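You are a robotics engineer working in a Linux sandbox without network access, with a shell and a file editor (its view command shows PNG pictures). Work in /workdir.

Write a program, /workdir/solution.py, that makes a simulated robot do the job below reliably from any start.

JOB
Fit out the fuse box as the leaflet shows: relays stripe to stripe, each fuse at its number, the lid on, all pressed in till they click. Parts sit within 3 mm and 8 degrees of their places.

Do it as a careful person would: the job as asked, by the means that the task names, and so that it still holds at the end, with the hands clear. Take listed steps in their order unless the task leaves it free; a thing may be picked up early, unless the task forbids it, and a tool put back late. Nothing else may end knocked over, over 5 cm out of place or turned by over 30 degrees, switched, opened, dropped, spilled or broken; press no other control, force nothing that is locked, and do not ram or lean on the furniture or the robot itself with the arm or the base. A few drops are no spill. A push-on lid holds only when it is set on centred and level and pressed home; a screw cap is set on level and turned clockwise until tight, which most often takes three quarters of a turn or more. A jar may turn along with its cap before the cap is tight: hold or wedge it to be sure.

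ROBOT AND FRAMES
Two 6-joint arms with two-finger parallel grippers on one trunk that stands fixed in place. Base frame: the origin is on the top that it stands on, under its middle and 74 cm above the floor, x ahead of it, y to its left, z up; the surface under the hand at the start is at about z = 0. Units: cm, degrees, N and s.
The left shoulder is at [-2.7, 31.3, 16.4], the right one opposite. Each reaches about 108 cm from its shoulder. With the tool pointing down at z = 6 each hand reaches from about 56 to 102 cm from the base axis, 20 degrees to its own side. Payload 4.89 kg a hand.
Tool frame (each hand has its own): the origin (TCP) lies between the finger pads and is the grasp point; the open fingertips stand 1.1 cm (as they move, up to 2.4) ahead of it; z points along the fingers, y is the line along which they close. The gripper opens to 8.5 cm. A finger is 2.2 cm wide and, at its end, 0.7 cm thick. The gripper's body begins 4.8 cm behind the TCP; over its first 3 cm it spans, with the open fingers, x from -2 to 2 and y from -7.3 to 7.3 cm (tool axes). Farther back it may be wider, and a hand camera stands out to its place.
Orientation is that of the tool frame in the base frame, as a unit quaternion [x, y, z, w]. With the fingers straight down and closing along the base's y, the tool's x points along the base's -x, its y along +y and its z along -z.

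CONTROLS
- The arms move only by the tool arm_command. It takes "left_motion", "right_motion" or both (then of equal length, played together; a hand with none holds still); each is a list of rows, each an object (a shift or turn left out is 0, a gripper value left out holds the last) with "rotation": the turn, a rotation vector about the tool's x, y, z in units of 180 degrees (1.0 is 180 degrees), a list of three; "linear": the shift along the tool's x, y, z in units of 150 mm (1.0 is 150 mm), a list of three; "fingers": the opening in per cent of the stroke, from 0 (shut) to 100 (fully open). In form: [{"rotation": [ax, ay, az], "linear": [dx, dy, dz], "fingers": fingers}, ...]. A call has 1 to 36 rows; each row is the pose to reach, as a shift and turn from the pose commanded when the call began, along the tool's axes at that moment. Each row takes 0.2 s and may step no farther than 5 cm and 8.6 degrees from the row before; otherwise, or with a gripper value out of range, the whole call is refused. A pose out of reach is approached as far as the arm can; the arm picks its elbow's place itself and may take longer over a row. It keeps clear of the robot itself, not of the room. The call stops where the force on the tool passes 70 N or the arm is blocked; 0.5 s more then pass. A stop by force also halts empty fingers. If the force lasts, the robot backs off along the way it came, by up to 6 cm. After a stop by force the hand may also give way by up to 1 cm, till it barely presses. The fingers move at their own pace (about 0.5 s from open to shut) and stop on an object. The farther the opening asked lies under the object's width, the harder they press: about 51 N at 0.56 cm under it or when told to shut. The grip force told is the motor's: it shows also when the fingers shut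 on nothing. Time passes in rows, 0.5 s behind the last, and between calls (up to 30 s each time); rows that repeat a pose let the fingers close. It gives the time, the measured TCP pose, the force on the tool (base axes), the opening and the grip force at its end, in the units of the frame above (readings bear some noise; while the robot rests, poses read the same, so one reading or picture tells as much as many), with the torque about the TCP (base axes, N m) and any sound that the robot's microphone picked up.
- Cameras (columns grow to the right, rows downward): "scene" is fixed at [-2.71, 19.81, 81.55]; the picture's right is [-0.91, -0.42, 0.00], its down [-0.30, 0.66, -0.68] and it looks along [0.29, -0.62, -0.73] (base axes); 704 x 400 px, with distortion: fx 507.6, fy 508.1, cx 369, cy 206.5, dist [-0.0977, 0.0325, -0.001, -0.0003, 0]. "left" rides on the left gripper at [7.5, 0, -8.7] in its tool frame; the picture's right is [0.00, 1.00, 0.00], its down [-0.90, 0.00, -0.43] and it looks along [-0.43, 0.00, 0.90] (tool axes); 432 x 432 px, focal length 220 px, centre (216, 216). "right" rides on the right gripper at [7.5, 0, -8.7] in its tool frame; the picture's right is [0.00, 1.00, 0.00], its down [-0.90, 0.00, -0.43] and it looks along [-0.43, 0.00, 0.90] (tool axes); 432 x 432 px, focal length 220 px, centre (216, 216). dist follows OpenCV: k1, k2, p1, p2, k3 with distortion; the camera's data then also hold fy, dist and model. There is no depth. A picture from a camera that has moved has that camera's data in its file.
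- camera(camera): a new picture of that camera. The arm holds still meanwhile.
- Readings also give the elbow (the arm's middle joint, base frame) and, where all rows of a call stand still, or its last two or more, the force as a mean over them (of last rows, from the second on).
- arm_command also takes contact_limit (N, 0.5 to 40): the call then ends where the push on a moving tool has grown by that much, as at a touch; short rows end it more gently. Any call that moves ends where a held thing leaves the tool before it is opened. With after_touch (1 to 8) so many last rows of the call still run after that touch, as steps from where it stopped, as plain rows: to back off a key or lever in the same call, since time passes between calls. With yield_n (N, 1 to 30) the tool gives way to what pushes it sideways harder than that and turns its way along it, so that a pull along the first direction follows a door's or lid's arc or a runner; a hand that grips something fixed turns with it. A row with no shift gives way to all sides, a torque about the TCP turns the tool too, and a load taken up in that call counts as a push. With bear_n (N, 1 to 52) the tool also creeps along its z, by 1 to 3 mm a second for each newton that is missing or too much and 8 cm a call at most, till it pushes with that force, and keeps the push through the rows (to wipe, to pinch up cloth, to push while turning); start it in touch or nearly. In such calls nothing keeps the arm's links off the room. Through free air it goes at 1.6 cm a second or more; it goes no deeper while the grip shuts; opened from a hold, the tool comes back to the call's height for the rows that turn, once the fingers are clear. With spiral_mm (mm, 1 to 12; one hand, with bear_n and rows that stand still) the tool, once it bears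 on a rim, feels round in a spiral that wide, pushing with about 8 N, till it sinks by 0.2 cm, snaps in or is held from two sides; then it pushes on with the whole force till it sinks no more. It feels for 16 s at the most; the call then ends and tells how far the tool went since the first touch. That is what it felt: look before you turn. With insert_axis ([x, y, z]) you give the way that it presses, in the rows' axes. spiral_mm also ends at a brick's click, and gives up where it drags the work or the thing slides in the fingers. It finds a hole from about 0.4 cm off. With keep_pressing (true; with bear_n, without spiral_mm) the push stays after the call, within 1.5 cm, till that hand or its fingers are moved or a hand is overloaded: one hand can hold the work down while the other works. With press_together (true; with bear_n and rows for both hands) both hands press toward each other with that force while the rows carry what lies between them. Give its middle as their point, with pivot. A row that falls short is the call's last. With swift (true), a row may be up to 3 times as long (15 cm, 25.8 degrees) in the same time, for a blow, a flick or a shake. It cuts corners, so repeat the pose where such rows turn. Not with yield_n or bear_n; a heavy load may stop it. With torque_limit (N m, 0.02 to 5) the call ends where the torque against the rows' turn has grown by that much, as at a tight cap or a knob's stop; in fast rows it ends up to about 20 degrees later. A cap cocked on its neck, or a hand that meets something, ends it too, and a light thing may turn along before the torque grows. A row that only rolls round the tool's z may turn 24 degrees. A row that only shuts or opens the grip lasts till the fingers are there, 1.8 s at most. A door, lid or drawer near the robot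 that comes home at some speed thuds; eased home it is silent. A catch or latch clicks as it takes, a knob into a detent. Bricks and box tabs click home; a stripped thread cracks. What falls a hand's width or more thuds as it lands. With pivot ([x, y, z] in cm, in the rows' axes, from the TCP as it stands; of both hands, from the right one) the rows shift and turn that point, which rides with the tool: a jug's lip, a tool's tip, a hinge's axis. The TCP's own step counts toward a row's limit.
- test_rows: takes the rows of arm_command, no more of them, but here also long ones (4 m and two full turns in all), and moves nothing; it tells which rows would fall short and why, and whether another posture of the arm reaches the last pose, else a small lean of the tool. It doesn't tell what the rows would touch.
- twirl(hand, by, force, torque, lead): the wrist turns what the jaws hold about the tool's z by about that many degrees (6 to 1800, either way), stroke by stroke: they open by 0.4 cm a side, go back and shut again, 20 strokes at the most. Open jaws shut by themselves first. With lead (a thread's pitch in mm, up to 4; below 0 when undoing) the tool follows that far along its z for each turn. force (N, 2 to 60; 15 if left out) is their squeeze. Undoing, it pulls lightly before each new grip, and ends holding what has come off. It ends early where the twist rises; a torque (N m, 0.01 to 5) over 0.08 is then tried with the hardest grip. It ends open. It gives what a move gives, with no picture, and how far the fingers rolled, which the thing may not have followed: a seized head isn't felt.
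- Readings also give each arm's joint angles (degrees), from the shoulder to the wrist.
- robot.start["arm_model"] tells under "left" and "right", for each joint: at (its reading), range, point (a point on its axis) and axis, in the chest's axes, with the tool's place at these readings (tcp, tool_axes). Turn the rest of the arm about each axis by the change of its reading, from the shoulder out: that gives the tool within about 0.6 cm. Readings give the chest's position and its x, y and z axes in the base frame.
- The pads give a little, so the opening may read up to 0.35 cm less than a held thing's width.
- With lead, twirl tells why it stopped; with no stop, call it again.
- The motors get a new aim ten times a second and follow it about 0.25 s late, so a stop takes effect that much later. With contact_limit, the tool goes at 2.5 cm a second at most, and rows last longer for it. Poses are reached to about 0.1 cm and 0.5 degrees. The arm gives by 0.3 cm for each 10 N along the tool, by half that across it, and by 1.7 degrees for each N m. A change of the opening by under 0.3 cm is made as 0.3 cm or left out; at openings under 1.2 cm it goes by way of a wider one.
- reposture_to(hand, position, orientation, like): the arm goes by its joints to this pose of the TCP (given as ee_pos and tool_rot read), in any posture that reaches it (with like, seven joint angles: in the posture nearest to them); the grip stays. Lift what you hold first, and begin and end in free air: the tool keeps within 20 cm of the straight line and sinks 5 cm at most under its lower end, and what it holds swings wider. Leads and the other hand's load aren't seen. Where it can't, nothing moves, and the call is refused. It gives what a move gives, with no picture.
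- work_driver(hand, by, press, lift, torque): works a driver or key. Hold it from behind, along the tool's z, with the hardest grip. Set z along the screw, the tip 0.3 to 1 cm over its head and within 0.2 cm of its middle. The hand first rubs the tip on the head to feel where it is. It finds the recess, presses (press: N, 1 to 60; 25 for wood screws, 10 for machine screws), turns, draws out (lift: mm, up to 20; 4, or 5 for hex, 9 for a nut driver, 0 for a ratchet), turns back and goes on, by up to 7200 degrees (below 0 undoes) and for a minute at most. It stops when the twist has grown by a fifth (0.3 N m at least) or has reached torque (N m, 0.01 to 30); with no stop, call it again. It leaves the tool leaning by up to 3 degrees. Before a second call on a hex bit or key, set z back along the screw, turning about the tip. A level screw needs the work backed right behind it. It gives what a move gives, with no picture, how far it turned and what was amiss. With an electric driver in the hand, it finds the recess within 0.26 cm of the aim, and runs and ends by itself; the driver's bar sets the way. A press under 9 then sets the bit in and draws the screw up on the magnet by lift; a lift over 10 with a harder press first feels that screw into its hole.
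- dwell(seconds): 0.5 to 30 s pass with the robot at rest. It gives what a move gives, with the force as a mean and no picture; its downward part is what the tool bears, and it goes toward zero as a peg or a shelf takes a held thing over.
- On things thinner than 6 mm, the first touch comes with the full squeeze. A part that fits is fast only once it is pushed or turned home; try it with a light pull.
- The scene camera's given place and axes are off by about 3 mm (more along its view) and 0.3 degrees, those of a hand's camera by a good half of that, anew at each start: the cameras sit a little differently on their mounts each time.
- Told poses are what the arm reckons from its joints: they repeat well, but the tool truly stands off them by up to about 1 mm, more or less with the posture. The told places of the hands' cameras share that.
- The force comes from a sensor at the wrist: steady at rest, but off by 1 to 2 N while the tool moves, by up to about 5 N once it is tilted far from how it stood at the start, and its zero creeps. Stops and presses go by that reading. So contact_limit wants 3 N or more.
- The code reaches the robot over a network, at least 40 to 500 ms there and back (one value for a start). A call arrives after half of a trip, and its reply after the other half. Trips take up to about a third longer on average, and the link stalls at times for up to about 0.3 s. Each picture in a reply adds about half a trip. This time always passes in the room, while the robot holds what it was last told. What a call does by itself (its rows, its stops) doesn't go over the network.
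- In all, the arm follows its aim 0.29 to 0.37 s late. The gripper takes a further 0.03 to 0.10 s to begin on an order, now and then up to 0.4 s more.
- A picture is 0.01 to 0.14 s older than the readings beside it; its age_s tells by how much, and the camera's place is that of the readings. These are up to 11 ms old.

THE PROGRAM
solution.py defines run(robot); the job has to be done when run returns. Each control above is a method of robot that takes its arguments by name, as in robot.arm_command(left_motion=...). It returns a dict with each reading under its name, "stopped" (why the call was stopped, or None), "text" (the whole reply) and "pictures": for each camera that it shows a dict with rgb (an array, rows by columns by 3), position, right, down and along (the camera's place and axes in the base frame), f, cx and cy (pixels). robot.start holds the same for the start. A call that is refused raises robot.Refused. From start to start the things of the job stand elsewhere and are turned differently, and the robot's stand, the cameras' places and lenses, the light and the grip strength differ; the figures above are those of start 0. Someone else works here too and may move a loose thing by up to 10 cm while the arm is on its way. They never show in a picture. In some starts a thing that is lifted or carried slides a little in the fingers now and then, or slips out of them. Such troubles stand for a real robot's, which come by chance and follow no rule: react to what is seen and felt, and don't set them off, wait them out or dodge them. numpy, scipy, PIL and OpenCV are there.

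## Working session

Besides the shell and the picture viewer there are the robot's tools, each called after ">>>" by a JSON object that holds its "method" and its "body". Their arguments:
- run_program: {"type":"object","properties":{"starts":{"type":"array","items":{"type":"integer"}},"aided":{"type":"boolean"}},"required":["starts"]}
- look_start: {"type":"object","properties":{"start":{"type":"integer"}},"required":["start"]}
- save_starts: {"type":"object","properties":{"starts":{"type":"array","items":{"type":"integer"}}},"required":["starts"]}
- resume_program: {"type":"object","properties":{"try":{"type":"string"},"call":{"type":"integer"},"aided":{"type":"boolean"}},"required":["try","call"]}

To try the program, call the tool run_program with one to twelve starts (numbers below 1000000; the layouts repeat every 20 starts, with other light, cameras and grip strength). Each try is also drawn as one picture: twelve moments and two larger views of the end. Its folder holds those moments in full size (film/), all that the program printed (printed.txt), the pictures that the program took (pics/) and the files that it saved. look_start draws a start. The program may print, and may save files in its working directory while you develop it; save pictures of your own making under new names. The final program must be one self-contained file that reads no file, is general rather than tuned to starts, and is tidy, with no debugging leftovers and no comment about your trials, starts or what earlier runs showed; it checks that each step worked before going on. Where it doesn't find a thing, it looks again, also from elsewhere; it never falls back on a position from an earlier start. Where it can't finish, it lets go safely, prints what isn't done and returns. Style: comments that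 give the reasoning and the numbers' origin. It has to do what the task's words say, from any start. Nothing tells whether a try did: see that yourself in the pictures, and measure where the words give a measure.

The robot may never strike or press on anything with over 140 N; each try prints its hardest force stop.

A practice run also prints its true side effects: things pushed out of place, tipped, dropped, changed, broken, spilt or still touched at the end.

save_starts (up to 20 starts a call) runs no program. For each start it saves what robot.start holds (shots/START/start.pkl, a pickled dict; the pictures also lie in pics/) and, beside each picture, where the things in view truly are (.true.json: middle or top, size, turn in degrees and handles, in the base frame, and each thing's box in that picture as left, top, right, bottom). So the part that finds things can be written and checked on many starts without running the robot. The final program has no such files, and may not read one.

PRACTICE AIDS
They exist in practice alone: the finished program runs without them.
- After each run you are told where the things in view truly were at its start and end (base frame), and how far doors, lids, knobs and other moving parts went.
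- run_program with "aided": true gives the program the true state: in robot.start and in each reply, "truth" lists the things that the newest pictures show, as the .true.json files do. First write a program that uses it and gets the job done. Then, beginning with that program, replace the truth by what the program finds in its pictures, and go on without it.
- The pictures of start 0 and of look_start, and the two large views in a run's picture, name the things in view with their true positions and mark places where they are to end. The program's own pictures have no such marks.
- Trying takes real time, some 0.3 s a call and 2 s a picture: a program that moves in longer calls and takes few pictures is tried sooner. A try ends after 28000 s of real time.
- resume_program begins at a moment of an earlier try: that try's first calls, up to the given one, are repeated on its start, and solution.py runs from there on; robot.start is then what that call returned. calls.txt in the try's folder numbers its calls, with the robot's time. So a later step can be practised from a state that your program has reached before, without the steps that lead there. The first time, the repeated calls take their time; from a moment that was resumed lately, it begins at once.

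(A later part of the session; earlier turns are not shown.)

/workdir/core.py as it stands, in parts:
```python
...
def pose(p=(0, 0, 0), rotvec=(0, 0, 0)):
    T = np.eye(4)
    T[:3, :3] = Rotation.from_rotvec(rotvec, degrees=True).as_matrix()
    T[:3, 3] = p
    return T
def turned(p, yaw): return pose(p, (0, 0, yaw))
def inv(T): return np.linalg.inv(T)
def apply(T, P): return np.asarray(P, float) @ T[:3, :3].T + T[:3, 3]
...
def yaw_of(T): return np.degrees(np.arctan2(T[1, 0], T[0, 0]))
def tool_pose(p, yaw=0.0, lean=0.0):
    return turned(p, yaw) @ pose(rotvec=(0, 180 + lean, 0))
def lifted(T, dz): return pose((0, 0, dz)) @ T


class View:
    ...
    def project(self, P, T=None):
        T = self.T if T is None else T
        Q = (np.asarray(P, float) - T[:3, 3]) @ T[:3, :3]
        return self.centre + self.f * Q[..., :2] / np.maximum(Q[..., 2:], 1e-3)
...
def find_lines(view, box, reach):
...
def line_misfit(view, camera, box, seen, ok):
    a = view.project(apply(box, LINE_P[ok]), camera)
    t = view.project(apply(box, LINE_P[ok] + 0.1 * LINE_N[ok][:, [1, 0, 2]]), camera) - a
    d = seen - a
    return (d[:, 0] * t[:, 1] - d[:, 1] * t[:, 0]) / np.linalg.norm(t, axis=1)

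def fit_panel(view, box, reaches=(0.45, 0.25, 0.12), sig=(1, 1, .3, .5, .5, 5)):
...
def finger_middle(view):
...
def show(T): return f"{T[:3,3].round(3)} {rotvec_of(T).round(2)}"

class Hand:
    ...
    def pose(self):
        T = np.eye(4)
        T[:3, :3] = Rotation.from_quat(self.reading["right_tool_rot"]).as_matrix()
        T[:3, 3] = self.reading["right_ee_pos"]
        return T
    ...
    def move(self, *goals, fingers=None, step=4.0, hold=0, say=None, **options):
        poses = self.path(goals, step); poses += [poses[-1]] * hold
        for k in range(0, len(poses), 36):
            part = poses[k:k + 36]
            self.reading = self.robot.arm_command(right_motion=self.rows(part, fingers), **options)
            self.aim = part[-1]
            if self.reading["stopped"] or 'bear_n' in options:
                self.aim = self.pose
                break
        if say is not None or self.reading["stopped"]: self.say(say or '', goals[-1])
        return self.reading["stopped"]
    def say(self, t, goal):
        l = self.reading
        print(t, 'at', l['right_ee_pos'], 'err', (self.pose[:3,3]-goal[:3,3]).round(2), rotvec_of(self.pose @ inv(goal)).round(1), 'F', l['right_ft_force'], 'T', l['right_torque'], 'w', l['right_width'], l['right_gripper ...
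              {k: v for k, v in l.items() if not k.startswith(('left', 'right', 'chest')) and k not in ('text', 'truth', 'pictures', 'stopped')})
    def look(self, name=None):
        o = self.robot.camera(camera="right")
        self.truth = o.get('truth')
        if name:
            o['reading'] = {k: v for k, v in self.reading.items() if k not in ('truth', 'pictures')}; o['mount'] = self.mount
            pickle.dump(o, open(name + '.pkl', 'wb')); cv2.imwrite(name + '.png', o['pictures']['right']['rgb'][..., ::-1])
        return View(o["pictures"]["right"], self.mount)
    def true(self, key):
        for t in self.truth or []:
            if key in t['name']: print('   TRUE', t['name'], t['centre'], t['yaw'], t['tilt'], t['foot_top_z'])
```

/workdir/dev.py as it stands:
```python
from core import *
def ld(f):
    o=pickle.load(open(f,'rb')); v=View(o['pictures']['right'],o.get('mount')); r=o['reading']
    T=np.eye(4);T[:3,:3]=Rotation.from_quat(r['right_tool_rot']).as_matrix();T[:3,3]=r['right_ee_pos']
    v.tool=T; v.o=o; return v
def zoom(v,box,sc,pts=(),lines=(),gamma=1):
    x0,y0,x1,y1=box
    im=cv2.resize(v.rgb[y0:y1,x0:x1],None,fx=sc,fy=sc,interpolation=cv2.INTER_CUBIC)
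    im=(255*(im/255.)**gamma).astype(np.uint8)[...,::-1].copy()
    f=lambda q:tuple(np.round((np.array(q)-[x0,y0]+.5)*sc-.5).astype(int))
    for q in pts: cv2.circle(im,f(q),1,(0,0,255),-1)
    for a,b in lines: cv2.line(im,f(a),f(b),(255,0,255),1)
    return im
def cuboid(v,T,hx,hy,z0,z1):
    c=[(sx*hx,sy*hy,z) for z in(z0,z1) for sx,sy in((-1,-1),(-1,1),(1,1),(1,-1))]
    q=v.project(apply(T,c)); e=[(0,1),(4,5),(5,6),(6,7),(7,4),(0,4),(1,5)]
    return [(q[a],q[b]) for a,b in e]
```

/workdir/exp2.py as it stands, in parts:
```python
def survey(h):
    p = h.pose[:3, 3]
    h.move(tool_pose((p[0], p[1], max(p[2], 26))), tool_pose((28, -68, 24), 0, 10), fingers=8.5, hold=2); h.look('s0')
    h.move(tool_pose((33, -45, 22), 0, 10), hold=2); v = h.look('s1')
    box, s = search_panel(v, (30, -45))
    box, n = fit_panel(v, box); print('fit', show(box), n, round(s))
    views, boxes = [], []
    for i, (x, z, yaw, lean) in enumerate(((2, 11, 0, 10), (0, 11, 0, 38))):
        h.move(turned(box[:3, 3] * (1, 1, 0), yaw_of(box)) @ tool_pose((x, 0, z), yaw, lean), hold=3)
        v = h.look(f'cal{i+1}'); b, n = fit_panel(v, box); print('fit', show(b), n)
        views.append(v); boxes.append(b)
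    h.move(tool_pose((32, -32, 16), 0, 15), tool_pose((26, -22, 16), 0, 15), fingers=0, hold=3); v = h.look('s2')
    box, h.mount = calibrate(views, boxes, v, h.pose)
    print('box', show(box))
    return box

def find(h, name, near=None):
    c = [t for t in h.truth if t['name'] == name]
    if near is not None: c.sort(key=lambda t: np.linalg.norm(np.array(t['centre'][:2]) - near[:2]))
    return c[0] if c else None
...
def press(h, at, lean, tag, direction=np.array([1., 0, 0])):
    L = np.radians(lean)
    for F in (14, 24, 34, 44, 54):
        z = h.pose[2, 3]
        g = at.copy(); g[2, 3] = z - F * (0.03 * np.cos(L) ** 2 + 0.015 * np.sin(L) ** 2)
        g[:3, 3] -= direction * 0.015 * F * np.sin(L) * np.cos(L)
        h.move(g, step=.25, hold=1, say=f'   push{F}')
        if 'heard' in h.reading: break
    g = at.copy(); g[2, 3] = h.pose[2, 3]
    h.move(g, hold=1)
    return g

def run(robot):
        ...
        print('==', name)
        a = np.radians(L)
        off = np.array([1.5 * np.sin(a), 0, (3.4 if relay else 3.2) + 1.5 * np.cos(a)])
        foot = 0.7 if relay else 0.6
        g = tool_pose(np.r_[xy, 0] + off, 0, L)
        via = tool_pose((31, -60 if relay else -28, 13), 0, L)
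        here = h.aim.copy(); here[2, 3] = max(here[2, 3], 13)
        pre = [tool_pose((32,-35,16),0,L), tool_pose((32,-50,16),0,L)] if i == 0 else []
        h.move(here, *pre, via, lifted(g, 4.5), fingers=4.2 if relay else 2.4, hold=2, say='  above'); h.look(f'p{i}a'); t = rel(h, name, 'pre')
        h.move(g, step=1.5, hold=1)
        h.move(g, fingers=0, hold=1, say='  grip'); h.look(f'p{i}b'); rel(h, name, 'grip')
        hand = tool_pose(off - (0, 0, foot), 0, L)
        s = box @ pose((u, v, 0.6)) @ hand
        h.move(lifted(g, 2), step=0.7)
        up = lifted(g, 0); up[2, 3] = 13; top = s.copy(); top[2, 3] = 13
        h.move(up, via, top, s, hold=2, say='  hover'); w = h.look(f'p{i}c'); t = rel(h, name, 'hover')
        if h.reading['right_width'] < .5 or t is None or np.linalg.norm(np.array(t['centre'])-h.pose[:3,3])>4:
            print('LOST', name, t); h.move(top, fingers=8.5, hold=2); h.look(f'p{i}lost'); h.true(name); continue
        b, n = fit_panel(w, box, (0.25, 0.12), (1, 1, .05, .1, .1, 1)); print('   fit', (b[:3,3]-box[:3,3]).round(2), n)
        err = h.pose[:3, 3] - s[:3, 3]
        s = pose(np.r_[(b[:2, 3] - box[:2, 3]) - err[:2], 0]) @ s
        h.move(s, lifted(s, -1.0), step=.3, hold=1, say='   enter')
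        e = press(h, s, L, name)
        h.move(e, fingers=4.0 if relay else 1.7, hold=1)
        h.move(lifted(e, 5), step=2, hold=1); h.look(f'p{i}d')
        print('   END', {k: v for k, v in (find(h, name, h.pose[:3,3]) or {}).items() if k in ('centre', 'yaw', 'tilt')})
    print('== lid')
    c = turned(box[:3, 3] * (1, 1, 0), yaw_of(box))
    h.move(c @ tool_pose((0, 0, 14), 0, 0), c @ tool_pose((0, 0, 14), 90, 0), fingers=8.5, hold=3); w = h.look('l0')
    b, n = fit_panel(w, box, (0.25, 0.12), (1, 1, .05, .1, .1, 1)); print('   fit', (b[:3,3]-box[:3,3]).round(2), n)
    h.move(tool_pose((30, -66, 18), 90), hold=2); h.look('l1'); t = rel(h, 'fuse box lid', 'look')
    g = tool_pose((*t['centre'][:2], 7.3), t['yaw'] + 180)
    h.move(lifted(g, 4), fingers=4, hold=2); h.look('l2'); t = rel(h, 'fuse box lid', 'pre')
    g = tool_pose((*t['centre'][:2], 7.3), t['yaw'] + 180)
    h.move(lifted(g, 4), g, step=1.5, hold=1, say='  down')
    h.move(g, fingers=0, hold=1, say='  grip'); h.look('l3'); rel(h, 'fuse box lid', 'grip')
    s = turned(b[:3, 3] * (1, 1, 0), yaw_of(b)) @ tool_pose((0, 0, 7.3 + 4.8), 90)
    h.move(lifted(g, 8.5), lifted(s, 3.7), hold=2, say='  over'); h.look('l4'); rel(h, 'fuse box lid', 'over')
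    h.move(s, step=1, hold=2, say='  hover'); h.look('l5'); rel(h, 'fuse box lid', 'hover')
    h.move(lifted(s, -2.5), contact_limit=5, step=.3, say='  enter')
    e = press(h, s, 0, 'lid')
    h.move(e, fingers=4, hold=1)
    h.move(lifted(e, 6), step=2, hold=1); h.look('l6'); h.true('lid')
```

```bash
cd /workdir; cat runs/008_start1/printed.txt | sed -e "s/{'clock': \([0-9.]*\)/{\1/" -e 's/ T \[[^]]*\]//' -e 's/  */ /g' | cut -c1-170 | head -120
```

```text
fit [ 29.951 -44.967 4.314] [ 0.15 -0.99 0.05] 318 817
fit [ 29.887 -44.942 4.318] [-0.01 -0.43 0. ] 328
fit [ 29.892 -44.965 4.242] [-0.01 -0.2 -0.02] 321
calib [-0.182 -0.053 0.204 -0.052 -0.102 -0.03 0.278 0.009 -0.223] rms 0.14 finger 215.15 0.94
box [ 29.705 -44.995 4.3 ] [0. 0. 0.21]
== black relay
 above at [14.74, -62.43, 9.37] err [-0.02 0.07 -0.01] [-0.1 -0.1 0. ] F [0.1, 0.4, 0.4] w 4.16 0.1 {19.4, 'head pan, tilt': [-54.1, 63.7]}
 pre black relay (array([-0.24, -0.07, -6.77]), -90.0, 0) w 4.16
 grip at [14.79, -62.47, 4.86] err [ 0.03 0.03 -0.02] [-0.1 -0.1 0. ] F [-0.1, 0.0, 0.1] w 2.81 50.8 {23.2, 'head pan, tilt': [-54.1, 63.7]}
 grip black relay (array([-0.29, -0.03, -2.26]), -90.0, 0) w 2.81
 hover at [33.49, -39.53, 9.1] err [-0.01 0.05 0.02] [ 0.1 -0. 0. ] F [-0.2, -0.2, 0.4] w 2.81 50.4 {29.2, 'head pan, tilt': [-54.1, 63.7]}
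 hover black relay (array([-0.29, -0.07, -2.3 ]), -90.0, 0) w 2.81
 fit [ 0.06 -0. -0. ] 339
 enter at [33.55, -39.64, 8.57] err [-0.01 -0.01 0.49] [ 0.1 -0. -0.1] F [-4.4, 0.9, 13.5] w 2.81 50.3 {31.7, 'head pan, tilt': [-54.1, 63.7]}
 push14 at [33.56, -39.64, 8.57] err [ 0.04 -0.01 0.41] [ 0.1 -0. -0.1] F [-4.4, 0.8, 13.7] w 2.81 51.1 {33.0, 'head pan, tilt': [-54.1, 63.7]}
 push24 at [33.56, -39.64, 8.57] err [ 0.06 -0.01 0.71] [0.1 0.1 0. ] F [-7.1, 2.0, 23.2] w 2.81 51.1 {34.5, 'head pan, tilt': [-54.1, 63.7]}
 push34 at [33.56, -39.63, 8.57] err [0.09 0. 1. ] [-0.1 -0. -0.1] F [-8.3, 0.2, 31.7] w 2.81 51.0 {36.0, 'head pan, tilt': [-54.1, 63.7]}
 push44 at [33.54, -39.63, 8.56] err [0.09 0. 1.29] [ 0. -0.4 -0.1] F [-7.9, 2.6, 40.2] w 2.81 51.0 {37.5, 'head pan, tilt': [-54.1, 63.7]}
 push54 at [33.55, -39.63, 8.56] err [0.13 0. 1.6 ] [ 0. -0.2 -0.1] F [-10.4, 3.5, 49.2] w 2.81 51.2 {39.0, 'head pan, tilt': [-54.1, 63.7]}
 END {'centre': [33.2, -39.6, 6.1], 'yaw': -90.0, 'tilt': 8}
== grey relay
 above at [14.76, -74.49, 9.36] err [-0. 0.01 -0.02] [ 0.2 -0.1 0.1] F [-0.2, 0.1, 0.2] w 4.08 0.1 {47.8, 'head pan, tilt': [-54.1, 63.7]}
 pre grey relay (array([-0.26, -0.01, -6.76]), -90.0, 0) w 4.08
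 grip at [14.76, -74.48, 4.87] err [-0. 0.02 -0.01] [ 0.1 -0.1 0.1] F [-0.8, 0.0, 1.0] w 2.81 50.4 {51.5, 'head pan, tilt': [-54.1, 63.7]}
 grip grey relay (array([-0.26, -0.02, -2.27]), -90.0, 0) w 2.81
 hover at [33.52, -44.95, 9.05] err [ 0. 0.03 -0.03] [ 0.1 -0.1 -0.1] F [-0.2, -0.1, 0.0] w 2.81 50.5 {57.3, 'head pan, tilt': [-54.1, 63.7]}
 hover grey relay (array([-0.22, -0.05, -2.35]), -90.0, 0) w 2.81
 fit [ 0.05 -0.01 -0.01] 281
 enter at [33.7, -45.01, 8.25] err [0.14 0.01 0.17] [ 0.2 -0.4 -0.1] F [2.2, 1.4, 4.9] w 2.81 50.5 {59.8, 'head pan, tilt': [-54.1, 63.7]}
 push14 at [33.71, -45.01, 8.12] err [0.19 0.01 0.28] [ 0.1 -0.4 -0.1] F [1.8, 1.0, 8.1] w 2.81 50.6 {61.1, 'head pan, tilt': [-54.1, 63.7]}
 push24 at [33.7, -45.03, 7.99] err [ 0.2 -0.01 0.58] [ 0.4 -0.5 -0. ] F [2.3, 4.1, 15.2] w 2.81 50.7 {62.6, 'head pan, tilt': [-54.1, 63.7]}
 push34 at [33.73, -45.02, 7.63] err [ 0.26 -0. 0.64] [ 0.4 -0.4 -0. ] F [1.6, 4.6, 17.0] w 2.81 50.6 {64.1, 'head pan, tilt': [-54.1, 63.7]}
 push44 at [33.75, -44.98, 7.48] err [0.3 0.04 1.15] [ 0. -0.1 -0.1] F [0.5, 4.6, 31.8] w 2.81 50.9 {65.8, 'head pan, tilt': [-54.1, 63.7], 'heard': 'snap'}
 END {'centre': [33.5, -45.0, 5.2], 'yaw': -90.0, 'tilt': 0}
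== black relay
 above at [14.75, -68.43, 9.35] err [-0.01 0.07 -0.03] [-0.1 -0. 0.1] F [0.0, -0.1, 0.3] w 4.08 0.0 {74.7, 'head pan, tilt': [-54.1, 63.7]}
 pre black relay (array([-0.25, -0.07, -6.75]), -90.0, 0) w 4.08
 grip at [14.76, -68.47, 4.86] err [-0. 0.03 -0.02] [-0.1 -0. 0.1] F [-0.5, -0.4, 1.3] w 2.81 50.7 {78.2, 'head pan, tilt': [-54.1, 63.7]}
 grip black relay (array([-0.26, -0.03, -2.26]), -90.0, 0) w 2.81
 hover at [33.5, -50.34, 9.07] err [-0.03 0.04 -0.01] [-0.1 -0. -0.1] F [-0.4, -0.1, 0.5] w 2.81 51.0 {83.6, 'head pan, tilt': [-54.1, 63.7]}
 hover black relay (array([-0.3 , -0.06, -2.37]), -90.0, 0) w 2.81
 fit [ 0. -0.01 -0.02] 259
 enter at [33.73, -50.41, 8.3] err [0.16 0.02 0.22] [ 0.1 -0.2 -0.1] F [2.2, 2.4, 5.1] w 2.81 50.8 {86.2, 'head pan, tilt': [-54.1, 63.7]}
 push14 at [33.7, -50.4, 8.19] err [0.16 0.03 0.3 ] [ 0.1 -0.5 -0.1] F [4.8, 1.9, 7.4] w 2.81 50.6 {87.5, 'head pan, tilt': [-54.1, 63.7]}
 push24 at [33.73, -50.4, 8.0] err [0.22 0.03 0.52] [ 0.1 -0.4 -0.1] F [3.9, 3.7, 14.8] w 2.81 51.2 {89.0, 'head pan, tilt': [-54.1, 63.7]}
 push34 at [33.71, -50.41, 7.6] err [0.22 0.02 0.6 ] [ 0.1 -0.4 -0.1] F [3.4, 4.4, 17.6] w 2.81 50.7 {90.5, 'head pan, tilt': [-54.1, 63.7], 'heard': 'snap'}
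 END {'centre': [33.5, -50.4, 5.3], 'yaw': -90.0, 'tilt': 0}
== orange fuse
 above at [17.84, -27.27, 8.88] err [ 0.02 0.03 -0. ] [-0.2 0.1 -0.3] F [-1.1, -0.2, 0.5] w 2.35 0.1 {99.4, 'head pan, tilt': [-54.1, 63.7]}
 pre orange fuse (array([-0.94, -0.03, -6.58]), -90.0, 0) w 2.35
 grip at [17.85, -27.3, 4.38] err [ 0.03 0. -0. ] [-0.2 0.1 -0.3] F [-1.5, -0.5, 2.5] w 0.92 51.0 {103.2, 'head pan, tilt': [-54.1, 63.7]}
 grip orange fuse (array([-0.95, 0. , -2.08]), -90.0, 1) w 0.92
 hover at [28.47, -38.2, 8.68] err [ 0.02 0.05 -0. ] [ 0. 0. -0.1] F [-1.5, -0.6, 0.9] w 0.92 50.8 {108.6, 'head pan, tilt': [-54.1, 63.7]}
 hover orange fuse (array([-0.97, 0. , -2.08]), -90.0, 0) w 0.92
 fit [0.03 0.02 0.02] 198
 enter at [28.48, -38.23, 8.2] err [0.01 0.05 0.52] [ 0.3 0.6 -0.2] F [-6.3, 2.7, 21.1] w 0.92 50.5 {111.0, 'head pan, tilt': [-54.1, 63.7]}
 push14 at [28.46, -38.23, 8.2] err [0.09 0.05 0.34] [ 0.3 0.2 -0.2] F [-1.8, 2.0, 12.8] w 0.92 50.6 {112.4, 'head pan, tilt': [-54.1, 63.7]}
 push24 at [28.46, -38.22, 8.2] err [0.16 0.06 0.58] [ 0. 0.3 -0.1] F [-2.0, 0.1, 23.2] w 0.92 50.4 {113.9, 'head pan, tilt': [-54.1, 63.7]}
 push34 at [28.46, -38.24, 8.2] err [0.24 0.04 0.83] [ 0.3 0.2 -0.1] F [-1.1, 2.1, 30.5] w 0.92 50.5 {115.4, 'head pan, tilt': [-54.1, 63.7]}
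 push44 at [28.47, -38.24, 8.2] err [0.32 0.04 1.07] [ 0.3 0.4 -0.2] F [-2.4, 2.4, 38.4] w 0.92 51.0 {116.9, 'head pan, tilt': [-54.1, 63.7]}
 push54 at [28.45, -38.25, 8.19] err [0.37 0.03 1.3 ] [ 0.3 0.5 -0.2] F [-0.6, 2.3, 48.1] w 0.92 51.0 {118.4, 'head pan, tilt': [-54.1, 63.7]}
 END {'centre': [22.8, -32.3, 0.4], 'yaw': -3.0, 'tilt': 88}
== yellow fuse
 above at [17.31, -17.66, 9.19] err [0.02 0.04 0.04] [-0. -0.1 -0.1] F [-0.5, -0.7, 0.3] w 2.35 0.0 {126.6, 'head pan, tilt': [-54.1, 63.7]}
 pre yellow fuse (array([-0.41, -0.04, -6.89]), -90.0, 0) w 2.35
 grip at [17.24, -17.71, 4.68] err [-0.05 -0.01 0.03] [-0. -0.1 -0.1] F [-0.9, 0.0, 1.1] w 0.92 50.8 {130.6, 'head pan, tilt': [-54.1, 63.7]}
 grip yellow fuse (array([-0.34, 0.01, -2.38]), -90.0, 0) w 0.92
 hover at [27.93, -40.91, 8.98] err [0. 0.04 0.03] [-0.1 -0.1 0.2] F [-0.7, -0.3, 0.5] w 0.92 51.2 {136.3, 'head pan, tilt': [-54.1, 63.7]}
 hover yellow fuse (array([-0.33, 0.01, -2.38]), -90.0, 0) w 0.92
 fit [0.05 0.03 0.01] 192
 enter at [28.12, -40.93, 8.17] err [0.14 0.04 0.22] [ 0. -0.2 0. ] F [0.5, 1.6, 7.3] w 0.92 51.0 {138.8, 'head pan, tilt': [-54.1, 63.7]}
 push14 at [28.1, -40.94, 7.97] err [0.18 0.03 0.21] [-0.1 -0.4 0. ] F [1.7, 1.0, 5.5] w 0.92 51.2 {140.1, 'head pan, tilt': [-54.1, 63.7]}
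 push24 at [28.1, -40.96, 7.74] err [0.21 0.01 0.47] [ 0.1 -0.4 -0.1] F [2.2, 3.7, 13.1] w 0.92 50.4 {141.6, 'head pan, tilt': [-54.1, 63.7]}
 push34 at [28.09, -40.96, 7.29] err [0.24 0.01 0.54] [ 0.1 -0.4 -0.1] F [2.9, 3.5, 14.4] w 0.92 50.7 {143.3, 'head pan, tilt': [-54.1, 63.7], 'heard': 'snap'}
 END {'centre': [27.8, -41.0, 4.9], 'yaw': -90.0, 'tilt': 0}
== blue fuse
 above at [23.47, -22.51, 9.18] err [-0.02 -0.01 0.03] [-0.1 0.1 0.1] F [-0.5, -0.4, 0.7] w 2.35 0.0 {151.5, 'head pan, tilt': [-54.1, 63.7]}
 pre blue fuse (array([-0.37, 0.01, -6.88]), -90.0, 0) w 2.35
 grip at [23.47, -22.49, 4.7] err [-0.02 0.01 0.05] [-0.1 0.1 0.1] F [-0.7, 0.0, 0.5] w 0.92 51.4 {155.5, 'head pan, tilt': [-54.1, 63.7]}
 grip blue fuse (array([-0.37, -0.01, -2.4 ]), -90.0, 0) w 0.92
 hover at [27.92, -43.57, 8.95] err [-0.02 0.08 0. ] [-0.1 0.1 -0.1] F [-0.8, -0.1, 0.9] w 0.92 50.3 {161.2, 'head pan, tilt': [-54.1, 63.7]}
 hover blue fuse (array([-0.42, -0.03, -2.35]), -90.0, 0) w 0.92
 fit [ 0.03 0.01 -0.01] 157
 enter at [28.11, -43.67, 8.23] err [0.12 0.05 0.28] [ 0.3 -0.2 -0. ] F [1.7, 3.2, 7.2] w 0.92 50.8 {163.7, 'head pan, tilt': [-54.1, 63.7]}
 push14 at [28.13, -43.67, 8.19] err [0.19 0.05 0.37] [ 0.1 -0.3 0. ] F [4.0, 3.6, 10.7] w 0.92 50.8 {165.0, 'head pan, tilt': [-54.1, 63.7]}
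 push24 at [28.12, -43.66, 7.87] err [0.22 0.06 0.38] [ 0.1 -0.4 -0.1] F [3.0, 3.6, 10.1] w 0.92 51.1 {166.5, 'head pan, tilt': [-54.1, 63.7]}
 push34 at [28.13, -43.66, 7.35] err [0.27 0.06 0.47] [ 0.2 -0.5 -0.1] F [4.9, 5.9, 14.2] w 0.92 50.8 {168.2, 'head pan, tilt': [-54.1, 63.7], 'heard': 'snap'}
 END {'centre': [27.8, -43.7, 4.9], 'yaw': -90.0, 'tilt': 1}
== green fuse
 above at [17.28, -22.47, 9.19] err [-0.01 0.03 0.04] [ 0. -0.1 0.1] F [-0.2, -0.5, 0.4] w 2.35 0.0 {176.9, 'head pan, tilt': [-54.1, 63.7]}
 pre green fuse (array([-0.38, -0.03, -6.89]), -90.0, 0) w 2.35
 grip at [17.27, -22.51, 4.71] err [-0.02 -0.01 0.06] [ 0.1 -0.1 0.1] F [-0.8, -0.2, 0.9] w 0.92 50.7 {180.9, 'head pan, tilt': [-54.1, 63.7]}
 grip green fuse (array([-0.37, 0.01, -2.41]), -90.0, 0) w 0.92
 hover at [27.95, -46.32, 8.97] err [0. 0.03 0.02] [ 0.1 -0.1 -0.1] F [-1.0, 0.0, 0.5] w 0.92 51.0 {186.7, 'head pan, tilt': [-54.1, 63.7]}
 hover green fuse (array([-0.35, 0.02, -2.47]), -90.0, 0) w 0.92
 fit [ 0.01 -0. -0.04] 132
 enter at [28.09, -46.34, 8.23] err [0.13 0.04 0.28] [ 0.1 -0.2 -0.1] F [1.7, 0.8, 8.9] w 0.92 50.1 {189.2, 'head pan, tilt': [-54.1, 63.7]}
 push14 at [28.1, -46.35, 8.21] err [0.2 0.03 0.39] [ 0.2 -0.4 -0.1] F [3.9, 2.8, 11.5] w 0.92 50.9 {190.5, 'head pan, tilt': [-54.1, 63.7]}
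 push24 at [28.13, -46.34, 7.88] err [0.26 0.04 0.37] [ 0.1 -0.6 -0.1] F [4.2, 1.3, 10.2] w 0.92 50.8 {192.0, 'head pan, tilt': [-54.1, 63.7]}
 push34 at [28.13, -46.34, 7.48] err [0.3 0.04 0.59] [ 0.2 -0.7 -0.1] F [6.8, 3.9, 15.8] w 0.92 51.0 {193.7, 'head pan, tilt': [-54.1, 63.7]}
 push44 at [28.16, -46.35, 7.31] err [0.37 0.03 1.11] [ 0.2 -0.1 -0.1] F [3.6, 7.2, 33.0] w 0.92 51.0 {195.5, 'head pan, tilt': [-54.1, 63.7], 'heard': 'snap'}
 END {'centre': [27.8, -46.4, 4.9], 'yaw': -90.0, 'tilt': 0}
== brown fuse
 above at [23.48, -27.27, 9.21] err [-0.01 0.03 0.06] [-0.2 -0.1 0. ] F [-0.5, 0.5, 0.3] w 2.35 0.1 {203.9, 'head pan, tilt': [-54.1, 63.7]}
 pre brown fuse (array([-0.38, -0.03, -6.91]), -90.0, 0) w 2.35
 grip at [23.45, -27.31, 4.66] err [-0.04 -0.01 0.01] [-0.2 -0.1 0. ] F [-0.9, 0.4, 1.2] w 0.92 50.8 {207.7, 'head pan, tilt': [-54.1, 63.7]}
 grip brown fuse (array([-0.35, 0.01, -2.36]), -90.0, 0) w 0.92
 hover at [27.95, -48.97, 8.96] err [-0.01 0.08 0.01] [-0.2 -0.1 -0.2] F [-1.0, -0.3, 0.6] w 0.92 50.7 {213.3, 'head pan, tilt': [-54.1, 63.7]}
 hover brown fuse (array([-0.35, -0.03, -2.36]), -90.0, 0) w 0.92
 fit [ 0.03 -0.01 -0.03] 122
 enter at [28.06, -49.04, 8.21] err [0.07 0.1 0.26] [ 0.1 -0.3 -0.2] F [2.9, 3.7, 7.7] w 0.92 50.4 {215.8, 'head pan, tilt': [-54.1, 63.7]}
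 push14 at [28.11, -49.07, 8.14] err [0.17 0.07 0.34] [ 0. -0.4 -0.2] F [5.1, 3.6, 8.9] w 0.92 50.3 {217.1, 'head pan, tilt': [-54.1, 63.7]}
 push24 at [28.09, -49.04, 7.84] err [0.19 0.1 0.4 ] [ 0.1 -0.5 -0.2] F [3.8, 3.5, 10.1] w 0.92 51.1 {218.6, 'head pan, tilt': [-54.1, 63.7]}
 push34 at [28.11, -49.08, 7.36] err [0.25 0.06 0.51] [ 0.2 -0.5 -0.2] F [5.9, 6.9, 16.1] w 0.92 51.5 {220.3, 'head pan, tilt': [-54.1, 63.7], 'heard': 'snap'}
 END {'centre': [27.8, -49.1, 5.0], 'yaw': -90.0, 'tilt': 0}
== red fuse
 above at [23.43, -17.7, 9.15] err [-0.06 0. 0. ] [0. 0.2 0. ] F [-1.1, -0.6, 0.6] w 2.35 0.0 {228.7, 'head pan, tilt': [-54.1, 63.7]}
 pre red fuse (array([-0.33, 0. , -6.85]), -90.0, 0) w 2.35
 grip at [23.48, -17.72, 4.67] err [-0.01 -0.02 0.02] [0. 0.2 0. ] F [-1.2, 0.0, 1.1] w 0.92 50.7 {232.3, 'head pan, tilt': [-54.1, 63.7]}
 grip red fuse (array([-0.38, 0.02, -2.37]), -90.0, 0) w 0.92
```

```bash
cd /workdir
cat > intr.py <<'E'
from dev import *
import glob,sys
d=sys.argv[1]
fs=[f for f in sorted(glob.glob(d+'/*.pkl')) if any(k in f for k in('cal','s1','c.pkl','d.pkl','l0'))]
vs=[];ls=[]
for f in fs:
    v=ld(f); v.T=v.told
    b,n=fit_panel(v,turned((29.9,-44.9,4.3),0))
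    if n<100: continue
    vs.append(v); ls.append(find_lines(v,b,.12)); print(f.split('/')[-1],show(b),n)
def run(free):
    def res(x):
        box=turned((30+x[0],-45+x[1],4.3+x[12]*0),x[2]); m=pose(x[3:6],x[6:9]); out=[]
        for v,(seen,ok) in zip(vs,ls):
            c=v.centre; q=(seen-c)/220; r2=(q**2).sum(1)[:,None]
            s=c+220*q*(1+x[9]*free[0]+x[10]*free[1]*r2)+np.array([0,x[11]*free[2]])
            out.append(line_misfit(v,v.told@m,box,s,ok))
        return np.concatenate(out+[x*1e-2])
    s=least_squares(res,np.zeros(13),loss='soft_l1',f_scale=.2)
    print(free,s.x.round(3),round(s.cost,1),np.median(abs(s.fun)).round(3))
for fr in((0,0,0),(1,0,0),(1,1,0),(1,1,1)): run(fr)
E
python3 intr.py runs/008_start1
```

```text
cal1.pkl [ 29.887 -44.942   4.317] [-0.02 -0.41  0.  ] 328
cal2.pkl [ 29.892 -44.965   4.244] [-0.04 -0.23 -0.01] 321
l0.pkl [ 29.825 -44.806   4.332] [ 0.44 -0.08  0.  ] 116
p0c.pkl [ 29.918 -44.94    4.305] [ 0.09 -0.16  0.04] 340
p0d.pkl [ 29.902 -44.955   4.333] [ 0.13 -0.61  0.16] 303
p1c.pkl [ 29.929 -44.945   4.301] [-0.02 -0.28  0.01] 281
p1d.pkl [ 29.931 -44.944   4.288] [-0.01 -0.4   0.12] 293
p2c.pkl [ 29.905 -44.946   4.298] [-0.09 -0.1   0.08] 259
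p2d.pkl [ 29.93  -44.962   4.304] [-0.06 -0.42 -0.02] 260
p3c.pkl [ 29.882 -44.944   4.289] [ 0.15 -0.1   0.05] 198
p3d.pkl [ 29.877 -44.943   4.267] [ 0.05 -0.16  0.03] 198
p4c.pkl [ 29.915 -44.936   4.334] [ 0.09 -0.28  0.13] 192
p4d.pkl [ 29.928 -44.956   4.278] [-0.01  0.01  0.13] 189
p5c.pkl [ 29.909 -44.949   4.304] [-0.07 -0.13  0.01] 157
p5d.pkl [ 29.943 -44.963   4.269] [-0.02  0.12  0.02] 153
p6c.pkl [ 29.9   -44.964   4.29 ] [ 0.05 -0.5   0.04] 131
p6d.pkl [ 29.608 -44.949   4.322] [-0.03 -0.11  0.12] 118
s1.pkl [ 29.951 -44.967   4.313] [ 0.16 -0.98  0.04] 312
(0, 0, 0) [-0.208  0.071  0.079  0.001 -0.079 -0.038  0.132  0.065 -0.031  0.
  0.     0.     0.   ] 92.9 0.154
(1, 0, 0) [-0.208  0.072  0.078  0.003 -0.081 -0.065  0.126  0.061 -0.03  -0.002
  0.     0.     0.   ] 92.7 0.152
(1, 1, 0) [-0.207  0.072  0.08   0.001 -0.081 -0.052  0.125  0.067 -0.032 -0.001
  0.001  0.     0.   ] 92.5 0.155
(1, 1, 1) [-0.204  0.072  0.083  0.001 -0.054 -0.056  0.068  0.07  -0.035 -0.001
  0.001 -0.537  0.   ] 91.8 0.147
```

```bash
cd /workdir; python3 - <<'E'
s=open('core.py').read()
s=s.replace("if k not in ('text', 'truth', 'pictures', 'stopped')","").replace("not k.startswith(('left', 'right', 'chest'))","not k.startswith(('left', 'right', 'chest', 'head'))")
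s=s.replace("""            if self.reading["stopped"] or 'bear_n' in options:""","""            off = inv(self.aim) @ self.pose
            if np.linalg.norm(off[:3,3]) > .4 and np.linalg.norm(self.reading['right_ft_force']) < 5 and fingers is None: print('SHORT', show(off), self.reading['text'][-200:])
            if self.reading["stopped"] or 'bear_n' in options:""")
s=s.replace("""o['reading'] =""","""o['aim'] = self.aim; o['reading'] =""")
open('core.py','w').write(s)
s=open('exp2.py').read()
a=s.index("    views, boxes = [], []");b=s.index("def find(")
s=s[:a]+'''    h.move(tool_pose((32, -45, 11), 0, 10), hold=3); v = h.look('cal1')
    box, n = fit_panel(v, box, sig=(1, 1, .3, .1, .1, 5)); print('fit', show(box), n)
    h.move(tool_pose((32, -32, 16), 0, 15), tool_pose((26, -22, 16), 0, 15), fingers=0, hold=3); v = h.look('s2')
    print('finger', finger_middle(v), v.project(apply(h.pose, (1.1, 0, .5))))
    if np.linalg.norm(box[:2, 3] - (30, -45)) < .5: return turned((30, -45, 4.3), 0)
    return turned((*box[:2, 3], 4.3), yaw_of(box))

'''+s[b:]
s=s.replace("h.move(g, step=.25, hold=1, say=f'   push{F}')","h.move(g, step=.25, hold=1)").replace("if 'heard' in h.reading: break","if 'heard' in h.reading: break\n    h.say(f'   push{F}', g)")
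s=s.replace("for F in (14, 24, 34, 44, 54)","for F in (24, 36, 48, 58)")
s=s.replace(", say='  above'","").replace(", say='  grip'","").replace("hold=2, say='  hover'); w","hold=2); w")
s=s.replace("np.r_[(b[:2, 3] - box[:2, 3]) - err[:2], 0]","np.r_[-err[:2], 0]")
s=s.replace("""        h.move(s, lifted(s, -1.0), step=.3, hold=1, say='   enter')
""","""        h.move(s, lifted(s, -1.0), step=.3, hold=1, say='   enter')
        if h.pose[2, 3] > s[2, 3] - .6: print('   BLOCKED'); h.look(f'p{i}x')
""")
s=s.replace("""        h.move(lifted(g, 2), step=0.7)
""","""        h.move(lifted(g, 2), step=0.7)
""")
s=s.replace("14), 90, 0)","14), -90, 0)").replace("18), 90)","18), -90)").replace("t['yaw'] + 180","t['yaw']").replace("7.3 + 4.8), 90)","7.3 + 4.8), -90)")
s=s.replace("s = turned(b[:3, 3] * (1, 1, 0), yaw_of(b))","s = c").replace("say='  over'","").replace("hold=2, say='  hover'); h.look('l5')","hold=2); h.look('l5')")
open('exp2.py','w').write(s)
s=open('core.py').read()
s=s.replace("if not k.startswith(('left', 'right', 'chest', 'head')) and k not in ('text', 'truth', 'pictures', 'stopped')","if not k.startswith(('left', 'right', 'chest', 'head')) and k not in ('text', 'truth', 'pictures', 'stopped', 'clock')")
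s=s.replace("'T', l['right_torque'], ","")
open('core.py','w').write(s)
E
grep -n "startswith" core.py; cat core.py exp2.py > solution.py
```

```text
179:              {k: v for k, v in l.items() if not k.startswith(('left', 'right', 'chest', 'head')) and k not in ('text', 'truth', 'pictures', 'stopped', 'clock')})
```

>>> {"method": "run_program", "body": {"starts": [2,3,4,5,6,7,8,9,10,11,12,13], "aided": true}}

```text
start 2: the program ran to its end; ended at 258 s after 167 calls; force stops 0; side effects: none; picture: runs/009_start2/film.png
truly, at the start (base frame, cm): orange fuse middle [16.9, -27.3, 2.3], turned -90.0 degrees; yellow fuse middle [16.9, -17.7, 2.3], turned -90.0 degrees; blue fuse middle [23.1, -22.5, 2.3], turned -90.0 degrees; green fuse middle [16.9, -22.5, 2.3], turned -90.0 degrees; brown fuse middle [23.1, -27.3, 2.3], turned -90.0 degrees; red fuse middle [23.1, -17.7, 2.3], turned -90.0 degrees; black relay middle [14.5, -62.5, 2.6], turned -90.0 degrees; grey relay middle [14.5, -74.5, 2.6], turned -90.0 degrees; black relay middle [14.5, -68.5, 2.6], turned -90.0 degrees; fuse box lid middle [32.4, -67.6, 3.3], turned -91.0 degrees; ball mast middle [26.5, 3.0, 5.3], turned -90.0 degrees; brass finial middle [27.5, 10.0, 2.1], turned -90.0 degrees; vane bearing middle [18.5, 3.0, 0.5], turned -90.0 degrees; vane arrow middle [35.0, 19.5, 2.5], turned -90.0 degrees; compass cover middle [20.0, 10.0, 0.6], turned -90.0 degrees; east arm middle [27.9, 24.2, 4.3], turned -90.0 degrees
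truly, at the end (base frame, cm): orange fuse middle [27.8, -38.2, 4.9], turned -90.0 degrees; yellow fuse middle [27.8, -40.9, 4.9], turned -90.0 degrees; blue fuse middle [27.8, -43.6, 4.9], turned -90.0 degrees; green fuse middle [27.8, -46.3, 4.9], turned -90.0 degrees; brown fuse middle [27.8, -49.0, 4.9], turned -90.0 degrees; red fuse middle [27.8, -51.8, 4.9], turned -90.0 degrees; black relay middle [33.5, -39.6, 5.2], turned -91.0 degrees; grey relay middle [33.5, -45.0, 5.2], turned -90.0 degrees; black relay middle [33.5, -50.4, 5.2], turned -90.0 degrees; fuse box lid middle [30.0, -45.0, 6.9], turned -90.0 degrees; leaflet middle [50.1, -45.0, 13.3], turned -90.0 degrees; ball mast middle [26.5, 3.0, 5.3], turned -90.0 degrees; brass finial middle [27.5, 10.0, 2.1], turned -90.0 degrees; vane bearing middle [18.5, 3.0, 0.5], turned -90.0 degrees; vane arrow middle [35.0, 19.5, 2.5], turned -90.0 degrees; compass cover middle [20.0, 10.0, 0.6], turned -90.0 degrees
 45.3  {'heard': 'snap'}
   END {'centre': [27.8, -46.4, 4.9], 'yaw': -90.0, 'tilt': 0}
== brown fuse
   pre brown fuse (array([-0.42, -0.01, -6.85]), -90.0, 0) w 2.4
   grip brown fuse (array([-0.36, -0.01, -2.34]), -90.0, 0) w 0.92
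   hover brown fuse (array([-0.41,  0.02, -2.34]), -90.0, 0) w 0.92
   fit [-0.12 -0.14  0.1 ] 19
   enter at [28.23, -49.03, 8.12] err [-0.04  0.05  0.17] [0.  0.1 0.1] F [-2.8, 1.0, 8.0] w 0.92 45.6  {}
   push36 at [28.2, -49.06, 7.27] err [0.07 0.02 0.53] [ 0.1 -0.1  0.2] F [-1.2, 4.3, 17.3] w 0.92 45.8  {'heard': 'snap'}
   END {'centre': [27.8, -49.1, 4.9], 'yaw': -90.0, 'tilt': 0}
== red fuse
   pre red fuse (array([-0.31,  0.  , -6.85]), -90.0, 0) w 2.4
   grip red fuse (array([-0.38, -0.02, -2.36]), -90.0, 1) w 0.92
   hover red fuse (array([-0.38,  0.01, -2.32]), -90.0, 1) w 0.92
   fit [-0.05 -0.16 -0.12] 29
   enter at [28.24, -51.8, 8.16] err [-0.06 -0.01  0.21] [0.  0.1 0.2] F [-2.4, 1.8, 7.2] w 0.92 45.6  {}
   push36 at [28.23, -51.77, 7.32] err [0.07 0.02 0.52] [ 0.  -0.1  0.1] F [-0.2, 1.8, 15.4] w 0.92 45.8  {'heard': 'snap'}
   END {'centre': [27.8, -51.8, 4.9], 'yaw': -90.0, 'tilt': 0}
== lid
   fit [ 0.09  0.13 -0.01] 15
   look fuse box lid (array([  2.45,  -1.6 , -14.68]), -91.0, 0) w 8.48
   pre fuse box lid (array([ 0.11, -0.06, -7.99]), -91.0, 0) w 4.04
  down at [32.33, -67.6, 7.28] err [-0.07  0.   -0.02] [0.1 0.1 0. ] F [-0.2, -0.3, 0.2] w 4.04 0.0  {}
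   grip fuse box lid (array([-0.02, -0.01, -3.99]), -91.0, 0) w 1.59
   over fuse box lid (array([ 0.03,  0.05, -4.  ]), -90.0, 0) w 1.59
   hover fuse box lid (array([ 0.01,  0.08, -3.97]), -90.0, 0) w 1.59
SHORT [-0.02  0.01 -1.39] [0. 0. 0.] .0], [0.0, 1.0, 0.0], [0.0, 0.0, 1.0]]
stopped in row 6 (right hand): the force on the tool changed by as much as was asked; the commanded pose now lies on the row's line, as far along as the tool got
  enter at [30.01, -45.02, 10.99] err [ 0.01 -0.02  1.39] [ 0.  0. -0.] F [-0.5, -0.6, 2.2] w 1.59 46.3 stopped in row 6 (right hand): the force on the tool changed by as much as was asked; the commanded pose now lies on the row's line, as far along as the tool got {'stopped in row 6 (right hand)': "the force on the tool changed by as much as was asked; the commanded pose now lies on the row's line, as far along as the tool got"}
   push48 at [30.01, -45.03, 10.84] err [ 0.01 -0.03  1.34] [0.  0.  0.1] F [-9.1, 3.5, 37.4] w 1.59 45.6  {'heard': 'snap'}
   TRUE fuse box lid [30.0, -45.0, 6.9] -90.0 0 [3.6, 10.1]

start 3: the program ran to its end; ended at 310 s after 164 calls; force stops 0; side effects: none; picture: runs/009_start3/film.png
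truly, at the start (base frame, cm): orange fuse middle [16.9, -27.3, 2.3], turned -90.0 degrees; yellow fuse middle [16.9, -17.7, 2.3], turned -90.0 degrees; blue fuse middle [23.1, -22.5, 2.3], turned -90.0 degrees; green fuse middle [16.9, -22.5, 2.3], turned -90.0 degrees; brown fuse middle [23.1, -27.3, 2.3], turned -90.0 degrees; red fuse middle [23.1, -17.7, 2.3], turned -90.0 degrees; black relay middle [14.5, -62.5, 2.6], turned -90.0 degrees; grey relay middle [14.5, -74.5, 2.6], turned -90.0 degrees; black relay middle [14.5, -68.5, 2.6], turned -90.0 degrees; fuse box lid middle [28.2, -70.8, 3.3], turned -70.0 degrees; ball mast middle [26.5, 3.0, 5.3], turned -90.0 degrees; brass finial middle [27.5, 10.0, 2.1], turned -90.0 degrees; vane arrow middle [35.0, 19.5, 2.5], turned -90.0 degrees; east arm middle [27.9, 24.2, 4.3], turned -90.0 degrees; vane bearing middle [18.5, 3.0, 0.5], turned -90.0 degrees; compass cover middle [20.0, 10.0, 0.6], turned -90.0 degrees
truly, at the end (base frame, cm): orange fuse middle [27.8, -38.2, 5.0], turned -90.0 degrees; yellow fuse middle [27.8, -40.9, 4.9], turned -90.0 degrees; blue fuse middle [27.8, -43.6, 4.9], turned -90.0 degrees; green fuse middle [27.8, -46.3, 4.9], turned -90.0 degrees; brown fuse middle [27.8, -49.0, 4.9], turned -90.0 degrees; red fuse middle [27.8, -51.8, 4.9], turned -90.0 degrees; black relay middle [33.5, -39.6, 5.2], turned -90.0 degrees; grey relay middle [33.5, -45.0, 5.2], turned -90.0 degrees; black relay middle [33.5, -50.4, 5.2], turned -90.0 degrees; fuse box lid middle [30.0, -45.0, 6.9], turned -90.0 degrees; leaflet middle [50.1, -45.0, 13.3], turned -90.0 degrees; ball mast middle [26.5, 3.0, 5.3], turned -90.0 degrees; brass finial middle [27.5, 10.0, 2.1], turned -90.0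 degrees; vane arrow middle [35.0, 19.5, 2.5], turned -90.0 degrees; east arm middle [27.9, 24.2, 4.3], turned -90.0 degrees; vane bearing middle [18.5, 3.0, 0.5], turned -90.0 degrees
ntre': [27.8, -46.3, 4.9], 'yaw': -90.0, 'tilt': 0}
== brown fuse
   pre brown fuse (array([-0.33, -0.01, -6.79]), -90.0, 0) w 2.37
   grip brown fuse (array([-0.34, -0.02, -2.28]), -90.0, 0) w 0.92
   hover brown fuse (array([-0.31,  0.07, -2.24]), -90.0, 0) w 0.92
   fit [-0.1  -0.15  0.17] 67
   enter at [28.18, -49.06, 8.08] err [-0.09 -0.03  0.13] [ 0.1  0.1 -0. ] F [-1.8, -0.7, 10.1] w 0.92 57.2  {}
   push36 at [28.16, -49.06, 7.18] err [ 0.03 -0.03  0.52] [0.  0.1 0. ] F [-3.6, -0.2, 19.0] w 0.92 57.3  {'heard': 'snap'}
   END {'centre': [27.8, -49.0, 4.9], 'yaw': -90.0, 'tilt': 0}
== red fuse
   pre red fuse (array([-0.33, -0.01, -6.78]), -90.0, 0) w 2.37
   grip red fuse (array([-0.38, -0.03, -2.31]), -90.0, 1) w 0.92
   hover red fuse (array([-0.37,  0.03, -2.31]), -90.0, 0) w 0.92
   fit [-0.12 -0.16  0.14] 63
   enter at [28.21, -51.77, 8.12] err [-0.1   0.    0.17] [ 0.1  0.3 -0. ] F [-3.8, -0.1, 9.6] w 0.92 57.7  {}
   push36 at [28.19, -51.79, 7.21] err [ 0.02 -0.02  0.54] [ 0.1  0.1 -0. ] F [-2.3, 4.9, 20.8] w 0.92 57.8  {'heard': 'snap'}
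   END {'centre': [27.8, -51.8, 4.9], 'yaw': -90.0, 'tilt': 0}
== lid
   fit [-0.22 -0.04 -0.28] 56
   look fuse box lid (array([ -1.7 ,  -4.78, -14.67]), -70.0, 0) w 8.49
   pre fuse box lid (array([ 0.04, -0.05, -7.99]), -70.0, 0) w 4.05
  down at [28.17, -70.84, 7.23] err [-0.03 -0.04 -0.07] [-0.   0.2 -0. ] F [-0.1, -0.5, 1.3] w 4.05 0.1  {}
   grip fuse box lid (array([ 0.03,  0.03, -3.94]), -70.0, 0) w 1.61
   over fuse box lid (array([-0.01,  0.02, -3.92]), -90.0, 0) w 1.61
   hover fuse box lid (array([-0.02,  0.  , -3.98]), -90.0, 0) w 1.61
SHORT [-0.01 -0.05 -1.43] [-0.08 -0.24 -0.16] 0, 1.0]]
head pan, tilt: [-52.2, 63.9]
stopped in row 6 (right hand): the force on the tool changed by as much as was asked; the commanded pose now lies on the row's line, as far along as the tool got
  enter at [29.95, -45.01, 11.03] err [-0.05 -0.01  1.43] [-0.2 -0.1  0.2] F [0.1, -1.0, -0.2] w 1.61 57.9 stopped in row 6 (right hand): the force on the tool changed by as much as was asked; the commanded pose now lies on the row's line, as far along as the tool got {'stopped in row 6 (right hand)': "the force on the tool changed by as much as was asked; the commanded pose now lies on the row's line, as far along as the tool got"}
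   push36 at [30.01, -45.01, 10.89] err [ 0.01 -0.01  1.01] [-0.1  0.1 -0.2] F [-7.6, 2.2, 29.9] w 1.61 57.8  {'heard': 'snap'}
   TRUE fuse box lid [30.0, -45.0, 6.9] -90.0 0 [3.6, 10.1]

start 4: the program ran to its end; ended at 291 s after 165 calls; force stops 0; side effects: none; picture: runs/009_start4/film.png
truly, at the start (base frame, cm): orange fuse middle [16.9, -27.3, 2.3], turned -90.0 degrees; yellow fuse middle [16.9, -17.7, 2.3], turned -90.0 degrees; blue fuse middle [23.1, -22.5, 2.3], turned -90.0 degrees; green fuse middle [16.9, -22.5, 2.3], turned -90.0 degrees; brown fuse middle [23.1, -27.3, 2.3], turned -90.0 degrees; red fuse middle [23.1, -17.7, 2.3], turned -90.0 degrees; black relay middle [14.5, -62.5, 2.6], turned -90.0 degrees; grey relay middle [14.5, -74.5, 2.6], turned -90.0 degrees; black relay middle [14.5, -68.5, 2.6], turned -90.0 degrees; fuse box lid middle [28.3, -68.9, 3.3], turned -69.0 degrees; ball mast middle [26.5, 3.0, 5.3], turned -90.0 degrees; brass finial middle [27.5, 10.0, 2.1], turned -90.0 degrees; vane arrow middle [35.0, 19.5, 2.5], turned -90.0 degrees; vane bearing middle [18.5, 3.0, 0.5], turned -90.0 degrees; east arm middle [27.9, 24.2, 4.3], turned -90.0 degrees; compass cover middle [20.0, 10.0, 0.6], turned -90.0 degrees
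truly, at the end (base frame, cm): orange fuse middle [27.8, -38.2, 5.0], turned -90.0 degrees; yellow fuse middle [27.8, -40.9, 4.9], turned -90.0 degrees; blue fuse middle [27.8, -43.6, 4.9], turned -90.0 degrees; green fuse middle [27.8, -46.3, 4.9], turned -90.0 degrees; brown fuse middle [27.8, -49.0, 4.9], turned -90.0 degrees; red fuse middle [27.8, -51.8, 4.9], turned -90.0 degrees; black relay middle [33.5, -39.6, 5.2], turned -90.0 degrees; grey relay middle [33.5, -45.0, 5.2], turned -90.0 degrees; black relay middle [33.5, -50.4, 5.2], turned -90.0 degrees; fuse box lid middle [30.0, -45.0, 6.9], turned -90.0 degrees; leaflet middle [50.1, -45.0, 13.3], turned -90.0 degrees; ball mast middle [26.5, 3.0, 5.3], turned -90.0 degrees; brass finial middle [27.5, 10.0, 2.1], turned -90.0 degrees; vane arrow middle [35.0, 19.5, 2.5], turned -90.0 degrees; vane bearing middle [18.5, 3.0, 0.5], turned -90.0 degrees; east arm middle [27.9, 24.2, 4.3], turned -90.0 degrees
 'snap'}
   END {'centre': [27.8, -46.3, 4.9], 'yaw': -90.0, 'tilt': 0}
== brown fuse
   pre brown fuse (array([-0.35, -0.01, -6.86]), -90.0, 0) w 2.36
   grip brown fuse (array([-0.32,  0.  , -2.32]), -90.0, 0) w 0.91
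   hover brown fuse (array([-0.34, -0.04, -2.39]), -90.0, 0) w 0.91
   fit [ 0.16  0.03 -0.31] 45
   enter at [28.2, -49.06, 8.19] err [-0.14 -0.02  0.24] [0.  0.5 0. ] F [-4.0, 0.8, 7.3] w 0.91 62.4  {}
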